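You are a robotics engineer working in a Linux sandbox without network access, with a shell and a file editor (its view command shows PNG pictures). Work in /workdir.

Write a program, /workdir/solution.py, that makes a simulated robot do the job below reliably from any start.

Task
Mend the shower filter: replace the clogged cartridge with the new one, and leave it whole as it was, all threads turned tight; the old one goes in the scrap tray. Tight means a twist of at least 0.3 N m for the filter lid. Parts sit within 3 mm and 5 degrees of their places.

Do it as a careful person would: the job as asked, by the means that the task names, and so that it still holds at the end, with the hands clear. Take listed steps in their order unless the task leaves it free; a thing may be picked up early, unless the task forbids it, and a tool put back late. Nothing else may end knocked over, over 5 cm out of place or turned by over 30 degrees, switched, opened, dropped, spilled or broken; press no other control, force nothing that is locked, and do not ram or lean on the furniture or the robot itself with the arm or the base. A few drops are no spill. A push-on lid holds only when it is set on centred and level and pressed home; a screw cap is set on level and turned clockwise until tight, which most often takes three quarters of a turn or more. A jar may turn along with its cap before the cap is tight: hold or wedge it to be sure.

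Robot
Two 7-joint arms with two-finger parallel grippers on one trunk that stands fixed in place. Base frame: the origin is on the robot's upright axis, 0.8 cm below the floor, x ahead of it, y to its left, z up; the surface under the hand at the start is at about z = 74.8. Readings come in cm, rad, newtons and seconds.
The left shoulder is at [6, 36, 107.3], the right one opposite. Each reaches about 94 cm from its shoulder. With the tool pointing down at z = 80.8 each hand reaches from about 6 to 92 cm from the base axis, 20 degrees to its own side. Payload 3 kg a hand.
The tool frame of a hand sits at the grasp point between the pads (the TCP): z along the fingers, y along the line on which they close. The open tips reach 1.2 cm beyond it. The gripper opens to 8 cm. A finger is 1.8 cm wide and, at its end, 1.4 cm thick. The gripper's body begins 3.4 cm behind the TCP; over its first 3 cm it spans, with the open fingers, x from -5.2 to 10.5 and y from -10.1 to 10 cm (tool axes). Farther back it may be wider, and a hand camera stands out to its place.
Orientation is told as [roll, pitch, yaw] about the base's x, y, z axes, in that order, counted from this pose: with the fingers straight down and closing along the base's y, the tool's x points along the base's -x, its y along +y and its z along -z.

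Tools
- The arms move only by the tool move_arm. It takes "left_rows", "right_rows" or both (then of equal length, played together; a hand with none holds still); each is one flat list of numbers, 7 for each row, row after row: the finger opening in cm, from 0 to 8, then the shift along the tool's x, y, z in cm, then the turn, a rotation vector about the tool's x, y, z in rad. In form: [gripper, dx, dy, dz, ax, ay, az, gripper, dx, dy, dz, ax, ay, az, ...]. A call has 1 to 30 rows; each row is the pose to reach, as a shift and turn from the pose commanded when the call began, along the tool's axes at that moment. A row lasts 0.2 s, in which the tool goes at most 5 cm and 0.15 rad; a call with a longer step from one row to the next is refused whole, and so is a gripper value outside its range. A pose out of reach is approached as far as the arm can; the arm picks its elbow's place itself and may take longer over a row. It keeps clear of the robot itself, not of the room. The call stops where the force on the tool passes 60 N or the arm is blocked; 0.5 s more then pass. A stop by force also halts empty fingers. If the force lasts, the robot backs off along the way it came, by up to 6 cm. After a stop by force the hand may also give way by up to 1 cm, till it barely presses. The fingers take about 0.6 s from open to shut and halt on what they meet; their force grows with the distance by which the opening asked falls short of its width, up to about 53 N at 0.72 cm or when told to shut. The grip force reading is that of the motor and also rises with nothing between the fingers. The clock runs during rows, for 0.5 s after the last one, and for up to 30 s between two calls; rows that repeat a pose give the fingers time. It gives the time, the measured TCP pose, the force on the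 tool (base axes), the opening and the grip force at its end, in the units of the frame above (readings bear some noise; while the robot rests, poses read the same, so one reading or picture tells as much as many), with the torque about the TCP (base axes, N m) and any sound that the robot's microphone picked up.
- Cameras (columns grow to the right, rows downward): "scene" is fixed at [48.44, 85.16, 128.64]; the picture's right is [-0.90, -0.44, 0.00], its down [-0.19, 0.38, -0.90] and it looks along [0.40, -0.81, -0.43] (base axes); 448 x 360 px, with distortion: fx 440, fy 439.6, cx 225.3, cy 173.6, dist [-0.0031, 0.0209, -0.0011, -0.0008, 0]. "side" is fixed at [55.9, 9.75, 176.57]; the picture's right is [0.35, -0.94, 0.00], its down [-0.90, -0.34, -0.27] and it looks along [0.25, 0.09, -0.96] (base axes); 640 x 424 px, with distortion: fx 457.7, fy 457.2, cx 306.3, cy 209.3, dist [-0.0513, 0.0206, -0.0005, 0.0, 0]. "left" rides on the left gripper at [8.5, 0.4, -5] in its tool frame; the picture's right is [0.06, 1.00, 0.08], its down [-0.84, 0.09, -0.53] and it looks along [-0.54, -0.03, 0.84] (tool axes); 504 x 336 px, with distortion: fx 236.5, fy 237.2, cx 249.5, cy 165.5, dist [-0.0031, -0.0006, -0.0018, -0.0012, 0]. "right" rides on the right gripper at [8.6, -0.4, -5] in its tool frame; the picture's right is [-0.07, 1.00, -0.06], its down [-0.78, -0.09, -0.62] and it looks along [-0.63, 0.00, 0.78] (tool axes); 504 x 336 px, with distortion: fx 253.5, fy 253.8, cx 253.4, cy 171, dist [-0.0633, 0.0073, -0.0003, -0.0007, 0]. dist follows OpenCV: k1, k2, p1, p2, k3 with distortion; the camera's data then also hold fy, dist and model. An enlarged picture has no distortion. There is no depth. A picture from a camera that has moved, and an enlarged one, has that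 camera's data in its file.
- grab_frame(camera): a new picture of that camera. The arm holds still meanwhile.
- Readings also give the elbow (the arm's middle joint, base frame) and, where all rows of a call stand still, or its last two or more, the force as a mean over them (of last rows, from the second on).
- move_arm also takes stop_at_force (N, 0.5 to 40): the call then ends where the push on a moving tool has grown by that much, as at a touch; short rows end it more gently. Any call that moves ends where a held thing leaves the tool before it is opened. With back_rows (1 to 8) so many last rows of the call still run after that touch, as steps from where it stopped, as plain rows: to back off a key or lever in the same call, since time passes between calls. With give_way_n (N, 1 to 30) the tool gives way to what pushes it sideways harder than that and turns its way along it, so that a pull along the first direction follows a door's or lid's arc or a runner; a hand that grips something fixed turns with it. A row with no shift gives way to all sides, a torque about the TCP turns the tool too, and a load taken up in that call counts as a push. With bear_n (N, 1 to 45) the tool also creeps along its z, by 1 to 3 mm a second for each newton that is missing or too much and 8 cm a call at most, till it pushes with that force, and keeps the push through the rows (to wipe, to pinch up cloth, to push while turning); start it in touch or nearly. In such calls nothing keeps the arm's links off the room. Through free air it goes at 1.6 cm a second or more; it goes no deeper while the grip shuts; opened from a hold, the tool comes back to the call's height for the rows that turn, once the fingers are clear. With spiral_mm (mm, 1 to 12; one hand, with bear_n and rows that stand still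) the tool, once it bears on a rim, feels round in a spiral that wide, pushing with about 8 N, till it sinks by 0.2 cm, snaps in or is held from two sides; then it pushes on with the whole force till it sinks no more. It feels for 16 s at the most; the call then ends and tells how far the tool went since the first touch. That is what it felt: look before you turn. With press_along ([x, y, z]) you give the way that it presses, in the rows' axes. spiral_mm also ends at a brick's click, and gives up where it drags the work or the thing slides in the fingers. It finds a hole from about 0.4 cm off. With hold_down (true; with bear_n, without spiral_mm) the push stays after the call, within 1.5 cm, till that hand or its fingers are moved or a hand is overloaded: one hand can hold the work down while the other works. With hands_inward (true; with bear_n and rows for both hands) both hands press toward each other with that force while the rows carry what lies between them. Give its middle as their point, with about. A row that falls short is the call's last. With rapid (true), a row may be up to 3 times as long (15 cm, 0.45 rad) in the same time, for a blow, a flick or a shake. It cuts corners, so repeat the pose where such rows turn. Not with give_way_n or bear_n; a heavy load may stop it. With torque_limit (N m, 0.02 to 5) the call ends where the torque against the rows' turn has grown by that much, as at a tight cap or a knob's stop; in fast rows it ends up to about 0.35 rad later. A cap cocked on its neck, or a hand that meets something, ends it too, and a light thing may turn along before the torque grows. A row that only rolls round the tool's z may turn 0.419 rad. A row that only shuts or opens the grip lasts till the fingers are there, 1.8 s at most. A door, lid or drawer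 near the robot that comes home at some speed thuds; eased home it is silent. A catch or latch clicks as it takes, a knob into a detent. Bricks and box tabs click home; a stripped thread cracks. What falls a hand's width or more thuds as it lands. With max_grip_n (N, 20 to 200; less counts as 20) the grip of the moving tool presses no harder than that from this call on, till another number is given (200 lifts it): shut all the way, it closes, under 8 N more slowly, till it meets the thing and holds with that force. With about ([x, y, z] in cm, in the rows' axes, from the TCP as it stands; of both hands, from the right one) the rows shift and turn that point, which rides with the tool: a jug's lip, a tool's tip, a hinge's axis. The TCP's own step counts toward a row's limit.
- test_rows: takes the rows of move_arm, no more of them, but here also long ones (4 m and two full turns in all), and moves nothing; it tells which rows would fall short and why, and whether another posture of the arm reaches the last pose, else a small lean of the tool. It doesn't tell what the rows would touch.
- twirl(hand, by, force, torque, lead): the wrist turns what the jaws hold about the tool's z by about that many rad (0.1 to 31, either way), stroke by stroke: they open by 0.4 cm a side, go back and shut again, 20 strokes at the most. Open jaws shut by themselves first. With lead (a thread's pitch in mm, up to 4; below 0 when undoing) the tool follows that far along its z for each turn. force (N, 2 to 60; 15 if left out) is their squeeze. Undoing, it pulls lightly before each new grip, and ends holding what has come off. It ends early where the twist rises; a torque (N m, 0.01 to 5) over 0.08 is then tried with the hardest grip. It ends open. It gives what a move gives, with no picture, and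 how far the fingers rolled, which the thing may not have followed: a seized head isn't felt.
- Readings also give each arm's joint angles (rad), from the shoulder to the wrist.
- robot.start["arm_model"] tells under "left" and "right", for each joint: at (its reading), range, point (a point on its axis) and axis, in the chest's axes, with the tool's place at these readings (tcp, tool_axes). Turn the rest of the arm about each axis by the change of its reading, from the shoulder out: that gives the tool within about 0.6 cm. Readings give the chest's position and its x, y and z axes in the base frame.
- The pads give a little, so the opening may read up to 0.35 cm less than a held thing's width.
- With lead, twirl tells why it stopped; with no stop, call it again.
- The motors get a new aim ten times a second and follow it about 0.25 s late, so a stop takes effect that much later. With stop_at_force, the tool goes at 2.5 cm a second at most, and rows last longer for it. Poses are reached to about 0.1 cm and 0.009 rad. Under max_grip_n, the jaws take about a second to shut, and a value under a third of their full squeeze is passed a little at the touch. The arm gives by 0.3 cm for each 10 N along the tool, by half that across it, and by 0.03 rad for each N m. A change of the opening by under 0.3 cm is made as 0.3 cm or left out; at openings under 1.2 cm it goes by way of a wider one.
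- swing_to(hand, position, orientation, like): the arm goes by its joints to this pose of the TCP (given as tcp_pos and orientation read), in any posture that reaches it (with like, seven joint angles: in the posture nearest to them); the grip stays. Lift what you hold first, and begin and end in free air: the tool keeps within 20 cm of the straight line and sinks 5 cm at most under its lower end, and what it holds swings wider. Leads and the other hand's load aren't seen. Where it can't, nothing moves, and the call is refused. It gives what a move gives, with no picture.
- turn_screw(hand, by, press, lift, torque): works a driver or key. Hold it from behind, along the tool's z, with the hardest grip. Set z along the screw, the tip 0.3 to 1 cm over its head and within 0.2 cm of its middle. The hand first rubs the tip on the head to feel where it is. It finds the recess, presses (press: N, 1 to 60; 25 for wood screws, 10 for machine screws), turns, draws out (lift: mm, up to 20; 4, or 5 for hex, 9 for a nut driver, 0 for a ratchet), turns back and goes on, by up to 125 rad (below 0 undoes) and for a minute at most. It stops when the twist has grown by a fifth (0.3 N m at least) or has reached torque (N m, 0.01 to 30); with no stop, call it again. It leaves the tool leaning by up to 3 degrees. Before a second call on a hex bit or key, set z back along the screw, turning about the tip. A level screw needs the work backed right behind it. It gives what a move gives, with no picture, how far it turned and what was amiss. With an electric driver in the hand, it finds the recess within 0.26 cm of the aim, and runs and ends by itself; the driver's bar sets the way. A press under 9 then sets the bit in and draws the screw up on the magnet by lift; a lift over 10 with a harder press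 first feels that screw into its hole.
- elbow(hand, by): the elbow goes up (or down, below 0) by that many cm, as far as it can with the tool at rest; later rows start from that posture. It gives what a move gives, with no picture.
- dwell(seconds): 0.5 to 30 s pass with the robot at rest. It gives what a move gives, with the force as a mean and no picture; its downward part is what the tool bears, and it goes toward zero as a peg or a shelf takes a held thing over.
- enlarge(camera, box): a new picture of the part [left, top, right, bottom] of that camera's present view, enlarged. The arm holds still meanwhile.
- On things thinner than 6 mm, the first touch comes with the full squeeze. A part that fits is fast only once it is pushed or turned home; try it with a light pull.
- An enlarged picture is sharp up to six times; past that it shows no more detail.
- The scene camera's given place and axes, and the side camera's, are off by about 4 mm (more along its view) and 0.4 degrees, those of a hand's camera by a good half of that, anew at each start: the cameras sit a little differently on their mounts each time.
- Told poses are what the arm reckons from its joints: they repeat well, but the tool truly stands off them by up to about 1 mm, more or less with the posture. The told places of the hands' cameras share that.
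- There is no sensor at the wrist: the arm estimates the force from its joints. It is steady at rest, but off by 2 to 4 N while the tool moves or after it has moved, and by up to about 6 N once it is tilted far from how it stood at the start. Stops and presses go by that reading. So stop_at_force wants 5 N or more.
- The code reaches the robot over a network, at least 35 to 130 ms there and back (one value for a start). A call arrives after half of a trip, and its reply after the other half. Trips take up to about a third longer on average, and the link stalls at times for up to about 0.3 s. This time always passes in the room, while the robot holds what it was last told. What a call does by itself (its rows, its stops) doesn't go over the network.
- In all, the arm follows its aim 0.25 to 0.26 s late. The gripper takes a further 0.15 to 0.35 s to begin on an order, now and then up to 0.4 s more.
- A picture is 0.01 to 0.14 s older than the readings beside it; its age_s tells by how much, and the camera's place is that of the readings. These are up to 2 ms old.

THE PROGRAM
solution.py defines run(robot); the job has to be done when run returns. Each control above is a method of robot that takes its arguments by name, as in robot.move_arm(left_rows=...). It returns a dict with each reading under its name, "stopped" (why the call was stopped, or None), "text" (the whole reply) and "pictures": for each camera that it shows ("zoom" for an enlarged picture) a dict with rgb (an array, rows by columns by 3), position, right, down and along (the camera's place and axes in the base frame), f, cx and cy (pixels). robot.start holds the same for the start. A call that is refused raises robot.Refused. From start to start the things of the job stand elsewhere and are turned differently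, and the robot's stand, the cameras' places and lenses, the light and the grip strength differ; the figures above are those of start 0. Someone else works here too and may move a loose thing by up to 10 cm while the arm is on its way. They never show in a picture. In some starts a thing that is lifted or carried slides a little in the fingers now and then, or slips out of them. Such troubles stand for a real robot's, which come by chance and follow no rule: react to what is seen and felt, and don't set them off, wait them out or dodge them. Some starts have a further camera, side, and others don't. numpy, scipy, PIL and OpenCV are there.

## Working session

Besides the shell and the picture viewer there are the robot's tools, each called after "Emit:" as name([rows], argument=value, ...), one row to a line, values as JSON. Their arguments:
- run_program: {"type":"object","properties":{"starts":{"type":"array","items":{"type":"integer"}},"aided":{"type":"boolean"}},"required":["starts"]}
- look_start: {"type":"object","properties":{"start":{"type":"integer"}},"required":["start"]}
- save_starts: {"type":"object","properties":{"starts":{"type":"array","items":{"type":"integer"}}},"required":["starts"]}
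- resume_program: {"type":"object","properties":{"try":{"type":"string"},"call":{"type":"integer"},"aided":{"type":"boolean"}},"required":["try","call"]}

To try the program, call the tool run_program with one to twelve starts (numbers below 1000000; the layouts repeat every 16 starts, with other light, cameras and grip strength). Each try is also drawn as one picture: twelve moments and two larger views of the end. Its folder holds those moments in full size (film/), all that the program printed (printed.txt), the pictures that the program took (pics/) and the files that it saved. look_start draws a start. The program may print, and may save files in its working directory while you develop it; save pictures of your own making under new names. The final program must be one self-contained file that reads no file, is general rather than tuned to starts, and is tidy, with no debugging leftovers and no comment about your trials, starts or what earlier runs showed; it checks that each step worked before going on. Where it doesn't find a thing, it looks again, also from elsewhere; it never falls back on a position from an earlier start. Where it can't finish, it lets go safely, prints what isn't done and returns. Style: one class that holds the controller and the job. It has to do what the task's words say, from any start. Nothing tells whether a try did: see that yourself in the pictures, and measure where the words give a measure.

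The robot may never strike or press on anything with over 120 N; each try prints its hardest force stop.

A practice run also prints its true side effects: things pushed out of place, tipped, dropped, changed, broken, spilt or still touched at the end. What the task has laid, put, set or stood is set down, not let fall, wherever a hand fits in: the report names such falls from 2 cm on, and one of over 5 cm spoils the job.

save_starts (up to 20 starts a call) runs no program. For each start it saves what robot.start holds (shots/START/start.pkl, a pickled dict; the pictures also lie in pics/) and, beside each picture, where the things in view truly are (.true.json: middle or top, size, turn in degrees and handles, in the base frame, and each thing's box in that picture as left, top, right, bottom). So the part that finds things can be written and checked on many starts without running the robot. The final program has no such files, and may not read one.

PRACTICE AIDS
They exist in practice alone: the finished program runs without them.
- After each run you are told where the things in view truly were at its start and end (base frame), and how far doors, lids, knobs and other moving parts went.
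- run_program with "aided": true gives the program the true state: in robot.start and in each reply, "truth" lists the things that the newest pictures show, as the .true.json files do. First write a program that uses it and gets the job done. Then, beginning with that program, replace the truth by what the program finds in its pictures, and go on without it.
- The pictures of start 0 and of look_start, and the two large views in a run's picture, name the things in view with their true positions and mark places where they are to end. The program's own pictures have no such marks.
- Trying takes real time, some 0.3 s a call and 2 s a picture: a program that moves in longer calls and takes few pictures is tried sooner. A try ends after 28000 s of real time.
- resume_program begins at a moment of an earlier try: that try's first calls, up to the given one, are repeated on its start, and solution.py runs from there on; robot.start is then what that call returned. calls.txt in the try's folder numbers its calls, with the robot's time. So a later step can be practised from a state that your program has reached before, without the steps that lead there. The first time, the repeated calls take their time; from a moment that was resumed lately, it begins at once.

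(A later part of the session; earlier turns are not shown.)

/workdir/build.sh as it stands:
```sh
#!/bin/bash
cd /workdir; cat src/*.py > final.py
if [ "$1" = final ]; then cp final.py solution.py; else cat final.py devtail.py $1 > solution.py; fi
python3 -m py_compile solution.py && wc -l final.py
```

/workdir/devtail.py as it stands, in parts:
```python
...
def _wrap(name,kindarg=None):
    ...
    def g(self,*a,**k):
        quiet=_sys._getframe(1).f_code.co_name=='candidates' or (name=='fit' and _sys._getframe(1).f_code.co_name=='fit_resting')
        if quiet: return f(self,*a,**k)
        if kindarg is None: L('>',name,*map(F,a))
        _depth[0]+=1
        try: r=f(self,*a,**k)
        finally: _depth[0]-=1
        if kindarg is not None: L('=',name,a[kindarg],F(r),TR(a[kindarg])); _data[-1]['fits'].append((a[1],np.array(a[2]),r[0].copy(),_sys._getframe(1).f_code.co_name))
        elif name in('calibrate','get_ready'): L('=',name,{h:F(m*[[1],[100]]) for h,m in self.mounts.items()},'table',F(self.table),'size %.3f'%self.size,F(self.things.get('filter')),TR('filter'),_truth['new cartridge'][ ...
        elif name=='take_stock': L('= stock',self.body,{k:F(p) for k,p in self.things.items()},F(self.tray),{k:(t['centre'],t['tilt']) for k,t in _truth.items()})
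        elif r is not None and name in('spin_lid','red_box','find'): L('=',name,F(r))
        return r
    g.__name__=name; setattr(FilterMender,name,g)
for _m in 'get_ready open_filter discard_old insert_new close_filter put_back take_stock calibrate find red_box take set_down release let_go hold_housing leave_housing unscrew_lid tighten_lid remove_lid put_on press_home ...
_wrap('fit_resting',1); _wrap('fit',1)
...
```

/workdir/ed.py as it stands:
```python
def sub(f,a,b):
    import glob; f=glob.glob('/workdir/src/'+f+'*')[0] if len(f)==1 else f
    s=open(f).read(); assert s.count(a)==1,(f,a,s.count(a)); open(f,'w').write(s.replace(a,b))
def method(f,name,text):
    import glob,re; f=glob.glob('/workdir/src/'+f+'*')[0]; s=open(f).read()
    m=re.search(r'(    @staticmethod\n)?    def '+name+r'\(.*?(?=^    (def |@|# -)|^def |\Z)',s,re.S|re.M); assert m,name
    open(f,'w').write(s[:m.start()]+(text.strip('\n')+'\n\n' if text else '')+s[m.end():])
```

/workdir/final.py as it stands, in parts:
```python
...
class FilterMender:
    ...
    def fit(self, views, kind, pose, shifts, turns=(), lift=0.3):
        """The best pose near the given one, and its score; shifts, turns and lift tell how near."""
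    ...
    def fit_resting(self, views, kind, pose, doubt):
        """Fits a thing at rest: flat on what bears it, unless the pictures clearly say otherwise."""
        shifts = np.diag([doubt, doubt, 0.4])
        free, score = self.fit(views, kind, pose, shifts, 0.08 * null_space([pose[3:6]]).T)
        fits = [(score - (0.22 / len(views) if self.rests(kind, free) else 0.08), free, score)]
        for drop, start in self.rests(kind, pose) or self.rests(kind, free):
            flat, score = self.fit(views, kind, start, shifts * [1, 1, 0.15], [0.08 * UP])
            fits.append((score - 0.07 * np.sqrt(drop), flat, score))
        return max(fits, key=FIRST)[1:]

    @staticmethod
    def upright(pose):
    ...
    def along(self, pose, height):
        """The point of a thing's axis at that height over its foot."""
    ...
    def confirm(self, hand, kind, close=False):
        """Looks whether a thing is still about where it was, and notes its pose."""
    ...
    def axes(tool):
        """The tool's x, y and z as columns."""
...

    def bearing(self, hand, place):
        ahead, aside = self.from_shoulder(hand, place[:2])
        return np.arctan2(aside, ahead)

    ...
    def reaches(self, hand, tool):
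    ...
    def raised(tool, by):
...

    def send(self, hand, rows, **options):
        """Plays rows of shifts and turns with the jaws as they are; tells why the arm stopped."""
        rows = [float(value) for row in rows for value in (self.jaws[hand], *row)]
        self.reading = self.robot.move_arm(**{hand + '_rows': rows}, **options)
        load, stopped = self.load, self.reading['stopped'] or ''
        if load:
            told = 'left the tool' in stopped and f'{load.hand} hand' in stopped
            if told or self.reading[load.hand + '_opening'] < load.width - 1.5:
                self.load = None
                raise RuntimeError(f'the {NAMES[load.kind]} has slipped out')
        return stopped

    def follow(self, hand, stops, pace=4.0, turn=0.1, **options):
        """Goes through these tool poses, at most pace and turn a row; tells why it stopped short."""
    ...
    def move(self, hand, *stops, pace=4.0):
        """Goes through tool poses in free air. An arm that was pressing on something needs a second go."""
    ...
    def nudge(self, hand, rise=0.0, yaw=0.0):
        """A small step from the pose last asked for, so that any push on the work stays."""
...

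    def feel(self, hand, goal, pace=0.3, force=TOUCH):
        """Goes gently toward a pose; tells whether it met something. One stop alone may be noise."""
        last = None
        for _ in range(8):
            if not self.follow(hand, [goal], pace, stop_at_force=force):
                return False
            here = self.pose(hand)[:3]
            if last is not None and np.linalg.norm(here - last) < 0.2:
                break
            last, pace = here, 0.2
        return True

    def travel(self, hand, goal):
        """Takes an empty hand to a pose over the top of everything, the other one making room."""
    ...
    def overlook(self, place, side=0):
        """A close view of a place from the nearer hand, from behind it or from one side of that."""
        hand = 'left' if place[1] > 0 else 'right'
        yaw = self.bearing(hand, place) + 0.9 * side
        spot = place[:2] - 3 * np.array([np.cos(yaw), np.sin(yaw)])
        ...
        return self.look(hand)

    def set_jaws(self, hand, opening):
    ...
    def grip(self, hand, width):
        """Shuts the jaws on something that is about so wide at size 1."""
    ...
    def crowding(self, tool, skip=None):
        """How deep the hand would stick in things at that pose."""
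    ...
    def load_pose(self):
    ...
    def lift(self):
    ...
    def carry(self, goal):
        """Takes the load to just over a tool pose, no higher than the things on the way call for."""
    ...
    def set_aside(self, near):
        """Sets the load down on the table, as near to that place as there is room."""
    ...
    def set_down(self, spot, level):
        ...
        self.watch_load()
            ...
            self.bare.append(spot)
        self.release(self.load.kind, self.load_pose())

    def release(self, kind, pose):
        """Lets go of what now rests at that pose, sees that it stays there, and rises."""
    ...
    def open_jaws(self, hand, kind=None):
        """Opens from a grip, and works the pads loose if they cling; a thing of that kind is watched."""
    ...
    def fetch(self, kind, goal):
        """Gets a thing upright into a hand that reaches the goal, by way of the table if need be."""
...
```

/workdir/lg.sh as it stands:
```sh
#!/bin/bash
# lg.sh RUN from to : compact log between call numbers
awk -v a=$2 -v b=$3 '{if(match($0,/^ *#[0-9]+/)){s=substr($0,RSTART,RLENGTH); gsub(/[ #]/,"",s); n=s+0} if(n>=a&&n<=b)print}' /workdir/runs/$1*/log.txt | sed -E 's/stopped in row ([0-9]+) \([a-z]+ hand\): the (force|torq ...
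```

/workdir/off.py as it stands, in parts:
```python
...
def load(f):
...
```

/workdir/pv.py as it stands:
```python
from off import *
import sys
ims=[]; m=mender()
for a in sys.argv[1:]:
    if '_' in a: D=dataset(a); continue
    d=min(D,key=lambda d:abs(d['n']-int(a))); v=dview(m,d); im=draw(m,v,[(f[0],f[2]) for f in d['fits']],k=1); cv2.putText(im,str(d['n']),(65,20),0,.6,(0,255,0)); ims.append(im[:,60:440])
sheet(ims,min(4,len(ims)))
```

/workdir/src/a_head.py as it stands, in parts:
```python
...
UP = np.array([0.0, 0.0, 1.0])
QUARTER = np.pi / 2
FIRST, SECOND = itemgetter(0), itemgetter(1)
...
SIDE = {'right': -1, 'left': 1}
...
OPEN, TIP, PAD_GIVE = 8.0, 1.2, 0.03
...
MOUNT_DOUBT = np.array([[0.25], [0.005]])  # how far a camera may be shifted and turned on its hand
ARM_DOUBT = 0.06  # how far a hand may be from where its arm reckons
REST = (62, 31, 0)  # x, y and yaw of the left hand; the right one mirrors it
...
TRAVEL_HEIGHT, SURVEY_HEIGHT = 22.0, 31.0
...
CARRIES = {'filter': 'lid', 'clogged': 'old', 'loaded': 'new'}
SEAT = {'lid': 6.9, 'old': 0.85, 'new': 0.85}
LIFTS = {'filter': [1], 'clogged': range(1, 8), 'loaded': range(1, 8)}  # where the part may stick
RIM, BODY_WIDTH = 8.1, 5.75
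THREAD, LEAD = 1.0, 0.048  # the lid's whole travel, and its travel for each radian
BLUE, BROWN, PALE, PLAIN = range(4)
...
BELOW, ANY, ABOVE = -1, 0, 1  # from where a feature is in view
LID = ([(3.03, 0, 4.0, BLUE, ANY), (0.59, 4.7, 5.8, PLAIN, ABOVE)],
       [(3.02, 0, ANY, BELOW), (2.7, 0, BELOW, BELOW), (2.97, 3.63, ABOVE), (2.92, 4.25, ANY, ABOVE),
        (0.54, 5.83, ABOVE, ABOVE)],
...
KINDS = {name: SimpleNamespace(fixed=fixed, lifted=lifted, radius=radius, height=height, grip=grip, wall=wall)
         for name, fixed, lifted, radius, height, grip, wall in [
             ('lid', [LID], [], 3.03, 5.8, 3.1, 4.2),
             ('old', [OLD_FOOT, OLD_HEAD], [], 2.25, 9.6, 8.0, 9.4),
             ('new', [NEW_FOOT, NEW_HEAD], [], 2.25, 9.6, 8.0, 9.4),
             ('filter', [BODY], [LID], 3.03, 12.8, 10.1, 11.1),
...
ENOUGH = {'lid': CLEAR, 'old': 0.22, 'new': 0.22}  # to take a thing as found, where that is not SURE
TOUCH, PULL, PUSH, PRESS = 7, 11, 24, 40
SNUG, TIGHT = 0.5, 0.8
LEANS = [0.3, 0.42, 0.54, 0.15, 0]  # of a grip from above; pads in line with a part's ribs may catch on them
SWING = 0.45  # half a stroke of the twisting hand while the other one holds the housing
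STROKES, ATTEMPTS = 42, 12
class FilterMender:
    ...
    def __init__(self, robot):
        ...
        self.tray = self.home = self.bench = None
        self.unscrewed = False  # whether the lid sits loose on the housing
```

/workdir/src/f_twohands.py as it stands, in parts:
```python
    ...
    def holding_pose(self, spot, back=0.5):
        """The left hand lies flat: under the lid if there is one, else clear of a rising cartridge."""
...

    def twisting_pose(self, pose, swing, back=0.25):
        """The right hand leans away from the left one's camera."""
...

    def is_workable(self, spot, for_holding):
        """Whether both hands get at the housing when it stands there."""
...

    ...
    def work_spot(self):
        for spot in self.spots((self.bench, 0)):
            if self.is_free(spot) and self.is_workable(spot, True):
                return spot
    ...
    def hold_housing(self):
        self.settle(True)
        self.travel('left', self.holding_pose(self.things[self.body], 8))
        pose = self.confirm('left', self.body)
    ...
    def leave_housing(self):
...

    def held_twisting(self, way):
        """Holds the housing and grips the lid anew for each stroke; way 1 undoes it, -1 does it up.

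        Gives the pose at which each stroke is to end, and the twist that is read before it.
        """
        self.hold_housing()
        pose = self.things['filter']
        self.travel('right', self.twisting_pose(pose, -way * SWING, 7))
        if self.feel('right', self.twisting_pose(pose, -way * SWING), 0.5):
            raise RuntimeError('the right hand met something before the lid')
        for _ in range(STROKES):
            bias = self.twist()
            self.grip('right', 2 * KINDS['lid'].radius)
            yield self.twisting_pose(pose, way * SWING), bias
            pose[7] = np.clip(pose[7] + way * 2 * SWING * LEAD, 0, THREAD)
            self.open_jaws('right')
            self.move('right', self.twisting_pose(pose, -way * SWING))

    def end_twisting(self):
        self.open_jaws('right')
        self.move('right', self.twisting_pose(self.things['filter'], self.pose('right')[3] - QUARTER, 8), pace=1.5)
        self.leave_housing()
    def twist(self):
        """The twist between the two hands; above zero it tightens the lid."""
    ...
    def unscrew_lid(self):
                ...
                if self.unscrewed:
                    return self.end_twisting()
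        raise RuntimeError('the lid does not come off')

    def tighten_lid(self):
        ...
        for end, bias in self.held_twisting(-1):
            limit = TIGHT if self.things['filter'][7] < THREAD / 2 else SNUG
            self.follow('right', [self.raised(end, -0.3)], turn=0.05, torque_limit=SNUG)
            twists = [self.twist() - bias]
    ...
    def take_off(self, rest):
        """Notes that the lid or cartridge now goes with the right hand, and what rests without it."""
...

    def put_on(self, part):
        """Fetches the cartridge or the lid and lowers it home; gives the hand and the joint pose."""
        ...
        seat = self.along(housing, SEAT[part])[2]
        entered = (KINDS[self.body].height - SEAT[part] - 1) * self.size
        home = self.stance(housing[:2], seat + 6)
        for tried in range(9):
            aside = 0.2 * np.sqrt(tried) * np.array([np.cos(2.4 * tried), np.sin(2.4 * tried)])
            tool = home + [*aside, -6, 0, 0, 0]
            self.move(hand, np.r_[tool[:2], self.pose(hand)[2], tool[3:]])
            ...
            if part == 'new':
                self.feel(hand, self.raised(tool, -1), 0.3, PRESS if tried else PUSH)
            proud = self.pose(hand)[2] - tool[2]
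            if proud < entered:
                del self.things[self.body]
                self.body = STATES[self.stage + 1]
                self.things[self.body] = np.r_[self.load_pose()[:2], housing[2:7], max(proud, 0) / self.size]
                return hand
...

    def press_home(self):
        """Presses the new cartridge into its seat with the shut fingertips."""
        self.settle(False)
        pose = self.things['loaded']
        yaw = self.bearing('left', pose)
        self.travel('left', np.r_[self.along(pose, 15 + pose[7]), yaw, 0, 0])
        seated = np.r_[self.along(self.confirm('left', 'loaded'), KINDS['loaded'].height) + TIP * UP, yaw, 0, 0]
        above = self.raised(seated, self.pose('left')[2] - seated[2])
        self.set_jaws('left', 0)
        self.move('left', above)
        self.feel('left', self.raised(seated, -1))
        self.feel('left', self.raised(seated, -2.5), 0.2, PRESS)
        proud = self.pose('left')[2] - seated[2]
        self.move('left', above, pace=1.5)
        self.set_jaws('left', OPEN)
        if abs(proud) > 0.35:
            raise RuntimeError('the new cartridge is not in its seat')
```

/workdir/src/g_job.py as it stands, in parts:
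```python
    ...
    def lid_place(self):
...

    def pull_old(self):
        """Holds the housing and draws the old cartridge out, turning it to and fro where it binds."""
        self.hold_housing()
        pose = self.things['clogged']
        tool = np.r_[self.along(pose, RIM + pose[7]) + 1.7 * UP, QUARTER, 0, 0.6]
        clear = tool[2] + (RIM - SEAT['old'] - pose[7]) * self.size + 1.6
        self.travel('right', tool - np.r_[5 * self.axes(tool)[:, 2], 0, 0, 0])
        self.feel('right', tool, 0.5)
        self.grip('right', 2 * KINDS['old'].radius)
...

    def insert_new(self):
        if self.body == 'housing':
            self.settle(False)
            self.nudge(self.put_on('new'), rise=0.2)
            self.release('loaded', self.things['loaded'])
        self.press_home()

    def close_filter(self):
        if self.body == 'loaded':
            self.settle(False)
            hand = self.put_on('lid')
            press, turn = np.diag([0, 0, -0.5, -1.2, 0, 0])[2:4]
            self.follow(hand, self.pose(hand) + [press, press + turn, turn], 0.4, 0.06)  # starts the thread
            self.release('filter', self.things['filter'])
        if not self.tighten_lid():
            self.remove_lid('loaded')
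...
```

```bash
cd /workdir && cp -r src src_056 && cat > e16.py <<'E'
from ed import *
sub('a',"LID = ([(3.03, 0, 4.0, BLUE, ANY)","LID = ([(3.05, 0, 4.0, BLUE, ANY)")
sub('a',"[(3.02, 0, ANY, BELOW)","[(3.05, 0, ANY, BELOW)")
sub('a',"        self.unscrewed = False  # whether the lid sits loose on the housing\n","")
sub('a',"LIFTS = {","ENTERED = {'lid': 1.13, 'new': 7.0}  # lifts under which a part is past the housing's rim\nLIFTS = {")
sub('a',"TOUCH, PULL, PUSH, PRESS = 7, 11, 24, 40","TOUCH, DRAG, STRAIN, PUSH, PRESS = 7, 12, 15, 24, 42")
sub('a',"ARM_DOUBT = 0.06","ARM_GIVE = 0.025  # for each newton\nARM_DOUBT = 0.06")
sub('a',"SWING = 0.45","ASIDES = 0.13 * np.array([(0, 0), (-1, 0), (1, 0), (0, 1), (0, -1), (-2, 0), (2, 0), (0, 2), (0, -2)])\nSWING = 0.45")
sub('b',"""        return max(fits, key=FIRST)[1:]
""","""        _, pose, score = max(fits, key=FIRST)
        if kind in CARRIES and 0.9 < pose[5] < 1:  # a cocked part makes the whole look tilted
            erect = np.r_[self.along(pose, RIM / 2)[:2], pose[2], UP, pose[6:]]
            pose, _ = max((self.fit(views, 'flank', start, shifts) for start in (pose, erect)), key=SECOND)
        return pose, score
""")
sub('d',"""    def send(self""","""    def backed(self, tool, by):
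        return tool - np.r_[by * self.axes(tool)[:, 2], 0, 0, 0]

    def send(self""")
sub('d',"""    def feel(self""","""    def push(self, hand):
        \"\"\"How hard the hand presses down, give or take the arm's bias.\"\"\"
        return self.reading[hand + '_force'][2]

    def feel(self""")
sub('e',"""        self.release(self.load.kind, self.load_pose())
""","""        pose = self.load_pose()
        if self.load.stood and pose[5] > np.cos(0.5):  # from its edge it tips flat
            pose[2:6] = pose[2] - KINDS[self.load.kind].radius * self.size * np.hypot(*pose[3:5]), *UP
        self.release(self.load.kind, pose)
""")
method('f','twisting_pose','''
    def twisting_pose(self, pose, swing):
        """The right hand leans away from the left one's camera."""
        return self.backed(np.r_[self.along(pose, 9.7 + pose[7]), QUARTER + swing, 0, 0.92], 0.25)
''')
method('f','is_workable','''
    def is_workable(self, pose):
        """Whether both hands get at the housing at that pose."""
        above = np.r_[pose[:2], self.table + TRAVEL_HEIGHT, 0, 0, 0]
        tools = [self.holding_pose(pose, back) for back in (0.5, 4, 8)]
        tools += [self.twisting_pose(np.r_[pose[:7], 0], swing) for swing in (-SWING, 0, SWING)]
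        return (self.upright(pose) and pose[2] < self.table + 0.8 and pose[0] < self.bench + 3
                and all(self.reaches(hand, above) for hand in SIDE)
                and all(self.crowding(tool, self.body) < 0.2 for tool in tools))
''')
method('f','settle','''
    def settle(self):
        """Sees that the housing stands where it can be worked on."""
        if not self.is_workable(self.things[self.body]):
            spot = self.work_spot()
            self.fetch(self.body, spot)
            self.set_down(spot, self.table)
''')
sub('f',"self.is_workable(spot, True):","self.is_workable(np.r_[spot, self.table, UP, self.size, 0]):")
sub('f',"        self.settle(True)\n        self.travel('left', self.holding","        self.settle()\n        self.travel('left', self.holding")
method('f','held_twisting','''
    def held_twisting(self, way):
        """Holds the housing and grips the lid anew for each stroke; way 1 undoes it, -1 does it up.

        Gives the pose at which each stroke is to end, and the twist that is read before it.
        """
        self.hold_housing()
        pose, width = self.things['filter'], self.reading['left_opening']
        self.travel('right', self.backed(self.twisting_pose(pose, -way * SWING), 7))
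        if self.feel('right', self.twisting_pose(pose, -way * SWING), 0.5):
            raise RuntimeError('the right hand met something before the lid')
        for _ in range(STROKES):
            bias = self.twist()
            self.grip('right', 2 * KINDS['lid'].radius)
            if np.linalg.norm(self.reading['right_force']) > STRAIN or self.reading['left_opening'] < width - 0.3:
                raise RuntimeError('the filter sits awry between the hands')
            yield self.twisting_pose(pose, way * SWING), bias
            pose[7] = np.clip(pose[7] + way * 2 * SWING * LEAD, 0, THREAD)
            self.open_jaws('right')
            self.move('right', self.twisting_pose(pose, -way * SWING))
''')
method('f','end_twisting','''
    def withdraw(self):
        """Takes both hands off the housing and the part that it carries."""
        self.open_jaws('right')
        self.move('right', self.backed(self.pose('right'), 8), pace=1.5)
        self.leave_housing()
''')
method('f','unscrew_lid','')
sub('f',"""            limit = TIGHT if self.things['filter'][7] < THREAD / 2 else SNUG
            self.follow('right', [self.raised(end, -0.3)], turn=0.05, torque_limit=SNUG)""",
"""            limit, turn = (TIGHT, 0.03) if self.things['filter'][7] < THREAD / 2 else (SNUG, 0.05)
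            self.follow('right', [self.raised(end, -0.3)], turn=turn, torque_limit=SNUG)""")
sub('f',"        self.end_twisting()\n","        self.withdraw()\n")
method('f','remove_lid','''
    def comes_off(self):
        """Tries the gripped lid with a light pull. A freed lid stays up, or it would catch again."""
        gap = (self.pose('right') - self.pose('left'))[2]
        self.nudge('right', rise=0.6)
        if (self.pose('right') - self.pose('left'))[2] > gap + 0.45:
            self.things['filter'][7] = THREAD + 0.5
            return True
        self.nudge('right', rise=-0.6)
        return False

    def remove_lid(self, rest):
        """Unscrews the lid and sets it aside."""
        for end, _ in self.held_twisting(1):
            self.follow('right', [end], turn=0.06)
            if self.things['filter'][7] > THREAD / 2 and self.comes_off():
                self.take_off(rest)
                self.draw_away()
                return self.set_aside(self.lid_place())
        raise RuntimeError('the lid does not come off')
''')
sub('f',"""    def put_on(self""","""    def draw_away(self):
        \"\"\"Lifts the freed part clear of the held housing, and lets go of that.\"\"\"
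        self.lift()
        self.carry(self.pose('right') + [3, -7, 0, 0, 0, 0])
        self.leave_housing()

    def grip_cartridge(self):
        \"\"\"Holds the housing and grips the cartridge in it; gives the TCP's height for a seated one.\"\"\"
        self.hold_housing()
        pose = self.things[self.body]
        tool = np.r_[self.along(pose, RIM + pose[7]) + 1.7 * UP, QUARTER, 0, 0.6]
        self.travel('right', self.backed(tool, 5))
        self.feel('right', tool, 0.5)
        self.grip('right', 2 * KINDS['old'].radius)
        return tool[2] - pose[7] * self.size

    def work_cartridge(self, height):
        \"\"\"Slides it till the TCP is that high, turning it to and fro where it binds; tells if it got there.\"\"\"
        way, bias = np.sign(height - self.pose('right')[2]), self.push('right')
        for _ in range(STROKES):
            self.nudge('right', rise=0.6 * way)
            if way * (bias - self.push('right')) > DRAG:
                self.follow('right', self.pose('right') + np.outer([0.25, -0.25, 0], np.eye(6)[3]), turn=0.06)
            if way * (bias - self.push('right')) > PUSH:
                break
            if way * (self.pose('right')[2] - height) > 0:
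                return True
        return False

    def put_on(self""")
sub('f',"""        entered = (KINDS[self.body].height - SEAT[part] - 1) * self.size
""","")
sub('f',"""        for tried in range(9):
            aside = 0.2 * np.sqrt(tried) * np.array([np.cos(2.4 * tried), np.sin(2.4 * tried)])
""","""        for tried, aside in enumerate(ASIDES):
""")
sub('f',"PRESS if tried else PUSH","PUSH")
sub('f',"""            proud = self.pose(hand)[2] - tool[2]
            if proud < entered:""","""            lift = max(self.pose(hand)[2] - tool[2], 0) / self.size
            if lift < ENTERED[part] + 0.02 * tried:""")
sub('f',"max(proud, 0) / self.size]","lift]")
method('f','press_home','''
    def press_home(self):
        """Presses on the new cartridge with shut fingertips; tells whether it is then down in its seat."""
        pose = self.things['loaded']
        hand = self.nearer_hand(pose)
        yaw = self.bearing(hand, pose)
        self.travel(hand, np.r_[self.along(pose, 15 + pose[7]), yaw, 0, 0])
        seated = np.r_[self.along(self.confirm(hand, 'loaded'), KINDS['loaded'].height) + TIP * UP, yaw, 0, 0]
        above = self.raised(seated, self.pose(hand)[2] - seated[2])
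        self.set_jaws(hand, 0)
        self.move(hand, above)
        bias = self.push(hand)
        self.feel(hand, self.raised(seated, -1))
        for _ in range(STROKES):
            if self.push(hand) - bias > PRESS or self.pose(hand)[2] < seated[2] - 0.8 or self.nudge(hand, rise=-0.3):
                break
        proud = self.pose(hand)[2] - seated[2]
        self.move(hand, above, pace=1.5)
        self.set_jaws(hand, OPEN)
        return abs(proud) < 0.35
''')
sub('d',"""        hand = 'left' if place[1] > 0 else 'right'
""","""        hand = self.nearer_hand(place)
""")
sub('d',"""    def bearing(self""","""    @staticmethod
    def nearer_hand(place):
        return 'left' if place[1] > 0 else 'right'

    def bearing(self""")
sub('g',"self.settle(True)\n        self.calibrate","self.settle()\n        self.calibrate")
method('g','pull_old','''
    def pull_old(self):
        seated = self.grip_cartridge()
        self.take_off('housing')
        if not self.work_cartridge(seated + (RIM - SEAT['old']) * self.size + 1):
            raise RuntimeError('the old cartridge does not come out')
        self.draw_away()
''')
method('g','insert_new','''
    def insert_new(self):
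        if self.body == 'housing' or not self.upright(self.things['loaded']):
            self.settle()
        if self.body == 'housing':
            self.nudge(self.put_on('new'), rise=0.2)
            self.release('loaded', self.things['loaded'])
        binds = self.things['loaded'][7] > 1.2 and self.is_workable(self.things['loaded'])
        if binds or not self.press_home():
            self.work_cartridge(self.grip_cartridge() - 0.3)
            self.nudge('right', rise=ARM_GIVE * self.push('right'))
            self.withdraw()
            if not self.press_home():
                raise RuntimeError('the new cartridge is not in its seat')
''')
sub('g',"            self.settle(False)\n            hand = self.put_on('lid')","            self.settle()\n            hand = self.put_on('lid')")
sub('/workdir/devtail.py',"unscrew_lid tighten_lid","work_cartridge withdraw draw_away tighten_lid")
sub('/workdir/devtail.py',"in('spin_lid','red_box','find')","in('press_home','work_cartridge','tighten_lid','red_box','find')")
E
python3 e16.py && grep -n "settle(\|PULL\|end_twisting\|unscrewed" src/*.py
```

```text
src/f_twohands.py:21:    def settle(self):
src/f_twohands.py:35:        self.settle()
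src/g_job.py:17:        self.settle()
src/g_job.py:58:            self.settle()
src/g_job.py:72:            self.settle()
```

```bash
cd /workdir && sed -i "s/(RIM - SEAT\['old'\]) \* self.size + 1):/(RIM - SEAT['old']) * self.size + CLEARANCE):/" src/g_job.py && ./build.sh
```

```text
1174 final.py
```

Emit:
run_program(starts=[136,120,126,132], aided=true)

```text
start 136: the program ran to its end; ended at 1103 s after 486 calls; force stops 0; side effects: none; picture: runs/057_start136/film.png
truly, at the start (base frame, cm): new cartridge middle [81.4, 13.1, 78.9], turned 65.0 degrees; filter lid middle [80.6, -5.6, 83.4], turned -91.0 degrees; scrap tray top [82.7, -21.6, 74.9], turned 85.0 degrees
truly, at the end (base frame, cm): new cartridge middle [80.9, -5.5, 79.6], turned 48.0 degrees; filter lid middle [80.7, -5.6, 83.4], turned -55.0 degrees; clogged cartridge middle [82.3, -21.5, 79.2], turned -96.0 degrees; scrap tray top [82.8, -21.6, 74.9], turned 85.0 degrees; scrap tray middle [82.8, -21.6, 76.0], turned 85.0 degrees; filter housing middle [80.7, -5.6, 78.2], turned -96.0 degrees
[297] Setback: the housing is not where it was.
[334] Setback: the lid is not where it was.
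[486] The filter is mended.

start 120: the program ran to its end; ended at 1113 s after 503 calls; force stops 0; side effects: none; picture: runs/057_start120/film.png
truly, at the start (base frame, cm): new cartridge middle [81.4, 13.1, 78.9], turned 65.0 degrees; filter lid middle [80.6, -5.6, 83.4], turned -91.0 degrees; scrap tray top [82.7, -21.6, 74.9], turned 85.0 degrees; filter housing middle [80.6, -5.6, 78.2], turned -91.0 degrees; scrap tray middle [82.7, -21.6, 76.0], turned 85.0 degrees
truly, at the end (base frame, cm): new cartridge middle [80.8, -5.4, 79.6], turned 59.0 degrees; filter lid middle [80.7, -5.5, 83.4], turned -25.0 degrees; clogged cartridge middle [81.8, -21.3, 79.2], turned -81.0 degrees; scrap tray top [82.8, -21.6, 74.9], turned 85.0 degrees; scrap tray middle [82.8, -21.6, 76.0], turned 85.0 degrees; filter housing middle [80.7, -5.5, 78.2], turned -81.0 degrees
[310] Setback: the housing is not where it was.
[503] The filter is mended.

start 126: the program ran to its end; ended at 1321 s after 576 calls; force stops 0; side effects: none; picture: runs/057_start126/film.png
truly, at the start (base frame, cm): new cartridge middle [75.0, 29.7, 79.5], turned 92.0 degrees; filter lid middle [77.9, 11.1, 84.3], turned -71.0 degrees; scrap tray top [81.5, -5.4, 75.3], turned 99.0 degrees; scrap tray middle [81.5, -5.4, 76.5], turned 99.0 degrees; filter housing middle [77.9, 11.1, 78.8], turned -71.0 degrees; shower filter kit board middle [81.2, 10.4, 74.3], turned -85.0 degrees
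truly, at the end (base frame, cm): new cartridge middle [78.0, 10.9, 80.3], turned 26.0 degrees; filter lid middle [78.0, 11.0, 84.3], turned -116.0 degrees; clogged cartridge middle [81.1, -5.5, 79.9], turned -88.0 degrees; scrap tray top [81.5, -5.4, 75.3], turned 99.0 degrees; filter housing middle [78.0, 11.0, 78.8], turned -133.0 degrees; shower filter kit board middle [81.2, 10.4, 74.3], turned -85.0 degrees; scrap tray middle [81.5, -5.4, 76.5], turned 99.0 degrees
[328] Setback: the housing is not where it was.
[364] Setback: the lid is not where it was.
[576] The filter is mended.

start 132: the program ran to its end; ended at 1212 s after 536 calls; force stops 0; side effects: none; picture: runs/057_start132/film.png
truly, at the start (base frame, cm): new cartridge middle [75.3, 31.4, 80.3], turned -102.0 degrees; filter lid middle [80.3, 11.8, 85.5], turned 15.0 degrees; scrap tray top [83.8, -3.6, 75.9], turned 97.0 degrees
truly, at the end (base frame, cm): new cartridge middle [80.5, 11.8, 81.2], turned -113.0 degrees; filter lid middle [80.4, 11.8, 85.4], turned -71.0 degrees; clogged cartridge middle [83.9, -3.4, 80.7], turned -95.0 degrees; scrap tray top [83.8, -3.6, 75.9], turned 97.0 degrees; filter housing middle [80.4, 11.8, 79.6], turned -76.0 degrees; shower filter kit board middle [81.4, 14.0, 75.0], turned -83.0 degrees
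[183] Setback: the lid is not where it was.
[250] Setback: the old cartridge has slipped out.
[536] The filter is mended.
```

```bash
cd /workdir && ./lg.sh 057_start136 258 297 140 | cut -c1-140; ./lg.sh 057_start120 308 310; ./lg.sh 057_start126 326 328; ./lg.sh 057_start136 333 334; ./lg.sh 057_start126 363 364; ./lg.sh 057_start132 178 183
```

```text
#258 t558.5 r n10 [67.09 0.65 88.68] [0.004 -0.6 1.571] F [0.6 -3.2 2.0] tw 0.14 o 7.94 
#259 t560.2 r n3 [67.13 0.66 88.72] [0.002 -0.6 1.573] F [1.8 -2.9 1.7] tw 0.18 o 3.94 
> work_cartridge 82.13
#260 t561.2 r n2 [67.16 0.67 88.72] [0.002 -0.602 1.572] F [0.3 -2.0 12.8] tw 0.16 o 3.94 
#261 t562.2 r n2 [67.17 0.68 88.7] [0.002 -0.602 1.572] F [-3.1 -3.3 25.2] tw 0.20 o 3.94 
#262 t566.5 r n19 [67.19 0.61 87.93] [-0.003 -0.604 1.559] F [-1.1 -1.6 8.3] tw -0.52 o 3.94 
#263 t567.5 r n2 [67.2 0.61 87.92] [-0.002 -0.605 1.56] F [-4.7 -2.9 21.0] tw -0.38 o 3.94 
#264 t571.9 r n19 [67.17 0.61 87.27] [-0.007 -0.606 1.555] F [0.3 -0.5 10.4] tw -0.45 o 3.94 
#265 t572.8 r n2 [67.19 0.63 87.26] [-0.005 -0.604 1.555] F [-3.4 -2.5 21.3] tw -0.36 o 3.94 
#266 t577.2 r n19 [67.15 0.65 86.51] [-0.005 -0.604 1.557] F [-0.3 -2.5 7.4] tw -0.48 o 3.94 
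#267 t578.2 r n2 [67.17 0.64 86.5] [-0.004 -0.606 1.562] F [-2.0 -2.6 19.6] tw -0.29 o 3.94 
#268 t582.6 r n19 [67.2 0.6 85.95] [-0.006 -0.606 1.56] F [0.0 -2.1 7.1] tw -0.54 o 3.94 
#269 t583.6 r n2 [67.2 0.64 85.93] [-0.005 -0.604 1.564] F [-2.5 -4.5 19.1] tw -0.39 o 3.94 
#270 t588.0 r n19 [67.13 0.61 85.27] [-0.005 -0.604 1.565] F [-0.3 -1.4 6.7] tw -0.20 o 3.9 
#271 t589.0 r n2 [67.16 0.67 85.27] [-0.005 -0.604 1.567] F [-3.9 -3.5 19.4] tw 0.01 o 3.9 
#272 t593.3 r n19 [67.14 0.6 84.75] [-0.007 -0.604 1.564] F [1.4 -0.9 8.7] tw -0.24 o 3.9 
#273 t594.3 r n2 [67.17 0.63 84.74] [-0.005 -0.604 1.565] F [-2.4 -1.8 19.5] tw -0.31 o 3.9 
#274 t598.6 r n19 [67.19 0.62 84.2] [-0.005 -0.605 1.559] F [-0.2 -0.5 7.9] tw -0.29 o 3.9 
#275 t599.6 r n2 [67.19 0.65 84.19] [-0.005 -0.602 1.562] F [-1.8 -0.7 20.7] tw -0.36 o 3.9 
#276 t604.0 r n19 [67.14 0.59 83.63] [-0.011 -0.604 1.564] F [1.9 0.3 10.0] tw -0.36 o 3.9 
#277 t605.0 r n2 [67.18 0.61 83.61] [-0.005 -0.602 1.565] F [-1.6 -1.8 22.7] tw -0.33 o 3.9 
#278 t609.3 r n19 [67.14 0.57 83.06] [-0.011 -0.602 1.557] F [1.1 -1.1 10.6] tw -0.48 o 3.9 
#279 t610.3 r n2 [67.16 0.6 83.05] [-0.007 -0.6 1.562] F [-2.4 -3.4 22.4] tw -0.47 o 3.9 
#280 t614.7 r n19 [67.23 0.55 82.57] [-0.01 -0.607 1.562] F [-0.4 -1.8 11.3] tw -0.32 o 3.9 
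#281 t615.6 r n2 [67.25 0.55 82.57] [-0.01 -0.607 1.564] F [-6.3 -4.1 23.3] tw -0.42 o 3.9 
#282 t620.0 r n19 [67.23 0.59 82.47] [-0.009 -0.604 1.559] F [-1.7 -1.5 22.4] tw -0.60 o 3.9 
#283 t621.0 r n2 [67.24 0.59 82.46] [-0.009 -0.602 1.566] F [-3.3 -2.1 33.8] tw -0.31 o 3.9 
#284 t625.3 r n19 [67.29 0.53 82.33] [-0.012 -0.606 1.557] F [-7.2 -6.2 32.4] tw -0.34 o 3.94 
= work_cartridge False
#285 t626.6 r n3 [67.26 0.53 82.33] [-0.014 -0.604 1.562] F [-0.6 -3.7 14.0] tw -0.65 o 3.94 
> withdraw
#286 t629.0 r n3 [67.19 0.46 82.33] [-0.014 -0.604 1.551] F [-1.1 -1.7 1.6] tw 0.01 o 7.98 
#287 t630.8 r n6 [67.1 -3.88 88.31] [-0.004 -0.601 1.578] F [0.2 -2.7 1.7] tw 0.02 o 7.98 
> leave_housing
#288 t632.3 l n3 [67.11 1.06 79.0] [0.07 1.548 1.639] F [-2.5 -1.7 -1.2] tw 0.00 o 8.0 
#289 pic left
= fit loaded ([67.00 0.50 73.40 UP 0.90 7.28],0.39) truth@289 [67.1 0.3] foot 73.4 tilt 0 yaw -90.0 | part@289 foot 74.1 yaw 54.0
#290 t634.2 l n6 [67.04 8.67 79.99] [0.075 1.548 1.646] F [-0.4 -3.1 -1.7] tw 0.11 o 8.0 
#291 pic left
= fit_resting loaded ([67.00 0.50 73.48 UP 0.90 7.11],0.43) truth@291 [67.1 0.3] foot 73.4 tilt 0 yaw -90.0 | part@291 foot 74.1 yaw 54.0
#292 t639.8 l n24 [64.22 21.48 100.45] [0.001 0.667 0.672] F [-0.7 -2.3 -1.1] tw 0.18 o 8.0 
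#293 t643.6 l n16 [61.98 30.94 104.44] [0.004 -0.006 0.003] F [1.4 -0.3 -2.8] tw -0.02 o 8.0 
> press_home
#294 t649.0 r n24 [62.61 -27.76 103.35] [0.0 -0.075 0.189] F [0.7 -1.5 -0.1] tw -0.07 o 7.98 
#295 t650.3 r n4 [61.98 -30.94 104.43] [-0.007 0.004 0.0] F [0.7 -1.5 -0.3] tw -0.08 o 7.98 
#296 t653.5 l n12 [66.85 0.5 93.54] [0.0 0.0 -0.531] F [1.9 -0.6 -2.9] tw -0.12 o 8.0 
#297 pic left
= fit_resting loaded ([68.79 -0.24 73.41 UP 0.90 7.62],0.12) truth@297 [67.1 0.3] foot 73.4 tilt 0 yaw -90.0 | part@297 foot 74.1 yaw 54.0
PRINT Setback: the housing is not where it was.
> let_go
#308 t697.0 l n16 [61.99 31.0 104.48] [0.005 -0.006 -0.002] F [1.8 -1.1 -0.1] tw -0.02 o 8.0 
> press_home
#309 t702.1 r n23 [66.1 -0.74 94.63] [-0.005 -0.003 0.531] F [2.1 0.3 0.5] tw -0.07 o 7.93 
#310 pic right
= fit flank ([66.15 -0.39 73.64 -0.18 -0.07 0.98 0.90 7.13],0.43) truth@310 [66.2 -0.3] foot 73.4 tilt 0 yaw -76.0
= fit flank ([65.88 -0.49 74.17 UP 0.90 7.13],0.53) truth@310 [66.2 -0.3] foot 73.4 tilt 0 yaw -76.0
= fit_resting loaded ([65.88 -0.49 74.17 UP 0.90 7.13],0.24) truth@310 [66.2 -0.3] foot 73.4 tilt 0 yaw -76.0 | part@310 foot 74.1 yaw 63.0
PRINT Setback: the housing is not where it was.
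> let_go
#326 t743.6 l n17 [61.99 30.99 104.79] [0.005 0.0 0.0] F [0.0 -0.1 1.7] tw 0.01 o 7.98 
> press_home
#327 t748.9 r n23 [63.71 -0.11 94.36] [-0.005 -0.005 0.558] F [0.4 1.3 1.0] tw -0.03 o 8.02 
#328 pic right
= fit_resting loaded ([63.64 -0.18 73.75 UP 0.94 7.05],0.16) truth@328 [63.7 -0.2] foot 73.7 tilt 0 yaw -69.0 | part@328 foot 75.0 yaw 90.0
PRINT Setback: the housing is not where it was.
> let_go
#333 t729.2 r n15 [66.08 -21.51 82.15] [0.004 -0.3 0.238] F [1.2 -2.1 2.2] tw -0.08 o 7.98 
#334 pic right
= fit_resting lid ([65.64 -21.70 73.42 UP 0.90 0.00],0.04) truth@334 [68.9 -15.8] foot 73.4 tilt 0 yaw 174.0
PRINT Setback: the lid is not where it was.
> let_go
#363 t818.7 r n16 [61.72 -19.54 82.62] [-0.004 -0.3 0.283] F [-0.4 0.8 0.5] tw 0.06 o 8.02 
#364 pic right
= fit_resting lid ([63.07 -20.19 73.74 UP 0.94 0.00],0.03) truth@364 [56.2 -17.3] foot 73.7 tilt 0 yaw 85.0
PRINT Setback: the lid is not where it was.
> let_go
#178 t393.8 r n2 [64.33 -20.12 81.37] [0.003 -0.551 2.011] F [2.0 0.9 -0.5] tw 0.16 o 5.98 
#179 t396.8 r n18 [64.39 -20.07 78.5] [-0.004 -0.552 2.018] F [0.7 -0.2 0.0] tw 0.21 o 6.02 STOP12 force
#180 t398.0 r n13 [64.4 -20.08 78.5] [-0.004 -0.552 2.018] F [1.2 0.2 0.0] tw 0.27 o 5.98 STOP3 force
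> release lid [64.73 -20.70 74.37 UP 1.00 0.00]
#181 t399.5 r n3 [64.4 -20.08 78.5] [-0.004 -0.552 2.018] F [1.1 0.3 -0.3] tw 0.27 o 7.99 
#182 pic right
= fit lid ([64.73 -20.64 74.30 UP 1.00 0.00],0.25) truth@182 [63.5 -19.2] foot 74.4 tilt 0 yaw -37.0
#183 pic right
= fit_resting lid ([64.67 -20.58 74.43 UP 1.00 0.00],0.18) truth@183 [63.5 -19.2] foot 74.4 tilt 0 yaw -37.0
PRINT Setback: the lid is not where it was.
> let_go
```

```bash
cd /workdir && for r in 136 120 126 132; do grep -m1 -B8 -A6 "> release lid" runs/057_start$r/log.txt | grep -v pic | sed -E 's/stopped in row ([0-9]+) \([a-z]+ hand\): the (force|torque).*/STOP\1 \2/; s/, / /g; s/^ +//; s/ 0.00 0.00 1.00 / UP /' | cut -c1-130 | sed -n '2p;6,10p'; echo; done; python3 pv.py 057_start132 177 183 057_start136 $(grep -m1 -A2 "> release lid" runs/057_start136/log.txt | grep pic | tr -dc 0-9)
```

```text
#169 t383.8 r n20 [64.52 -19.93 79.81] [0.002 -0.55 2.016] F [0.9 -1.3 0.0] tw -0.04 o 5.44 
#172 t387.8 r n18 [64.54 -19.78 77.01] [0.002 -0.551 2.016] F [-0.2 -0.7 1.9] tw 0.06 o 5.44 STOP11 force
#173 t389.0 r n13 [64.53 -19.81 77.01] [0.002 -0.551 2.016] F [0.3 -0.8 1.2] tw 0.02 o 5.44 STOP3 force
> release lid [64.93 -20.57 73.45 UP 0.90 0.00]
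#174 t390.5 r n3 [64.53 -19.82 77.01] [0.002 -0.551 2.016] F [0.3 -0.7 1.1] tw 0.02 o 8.0 
= fit lid ([66.13 -21.49 73.44 UP 0.90 0.00],0.46) truth@175 [66.0 -21.5] foot 73.4 tilt 0 yaw 179.0

#183 t437.5 r n17 [64.45 -19.87 79.53] [0.002 -0.544 2.018] F [1.7 1.8 0.2] tw 0.06 o 5.48 
#186 t441.5 r n18 [64.39 -19.68 76.75] [-0.005 -0.55 2.023] F [2.3 0.6 1.4] tw 0.01 o 5.48 STOP11 force
#187 t442.7 r n14 [64.41 -19.68 76.75] [-0.005 -0.55 2.023] F [1.4 0.9 1.1] tw -0.06 o 5.48 STOP3 force
> release lid [64.87 -20.69 73.57 UP 0.90 0.00]
#188 t444.2 r n3 [64.41 -19.68 76.75] [-0.005 -0.55 2.023] F [1.7 0.9 0.9] tw -0.06 o 7.98 
= fit lid ([64.40 -20.51 73.59 UP 0.90 0.00],0.60) truth@189 [64.4 -20.3] foot 73.4 tilt 0 yaw -154.0

#201 t469.1 r n18 [61.93 -19.86 80.13] [0.0 -0.544 2.021] F [2.2 1.1 2.6] tw 0.02 o 5.74 
#204 t473.5 r n18 [61.85 -19.82 77.21] [-0.009 -0.555 2.028] F [1.8 1.9 2.1] tw -0.08 o 5.74 STOP12 force
#205 t474.8 r n12 [61.94 -19.81 77.24] [-0.002 -0.549 2.022] F [1.0 1.2 2.7] tw -0.08 o 5.74 STOP3 force
> release lid [62.25 -20.63 73.65 UP 0.94 0.00]
#206 t476.4 r n3 [61.94 -19.82 77.24] [-0.002 -0.549 2.022] F [1.2 1.1 2.8] tw -0.09 o 8.02 
= fit lid ([61.75 -19.57 73.68 UP 0.94 0.00],0.66) truth@207 [61.8 -19.5] foot 73.7 tilt 0 yaw 85.0

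#176 t392.7 r n19 [64.37 -20.02 81.46] [0.003 -0.551 2.011] F [1.9 0.0 -0.3] tw 0.17 o 5.98 
#179 t396.8 r n18 [64.39 -20.07 78.5] [-0.004 -0.552 2.018] F [0.7 -0.2 0.0] tw 0.21 o 6.02 STOP12 force
#180 t398.0 r n13 [64.4 -20.08 78.5] [-0.004 -0.552 2.018] F [1.2 0.2 0.0] tw 0.27 o 5.98 STOP3 force
> release lid [64.73 -20.70 74.37 UP 1.00 0.00]
#181 t399.5 r n3 [64.4 -20.08 78.5] [-0.004 -0.552 2.018] F [1.1 0.3 -0.3] tw 0.27 o 7.99 
= fit lid ([64.73 -20.64 74.30 UP 1.00 0.00],0.25) truth@182 [63.5 -19.2] foot 74.4 tilt 0 yaw -37.0
```

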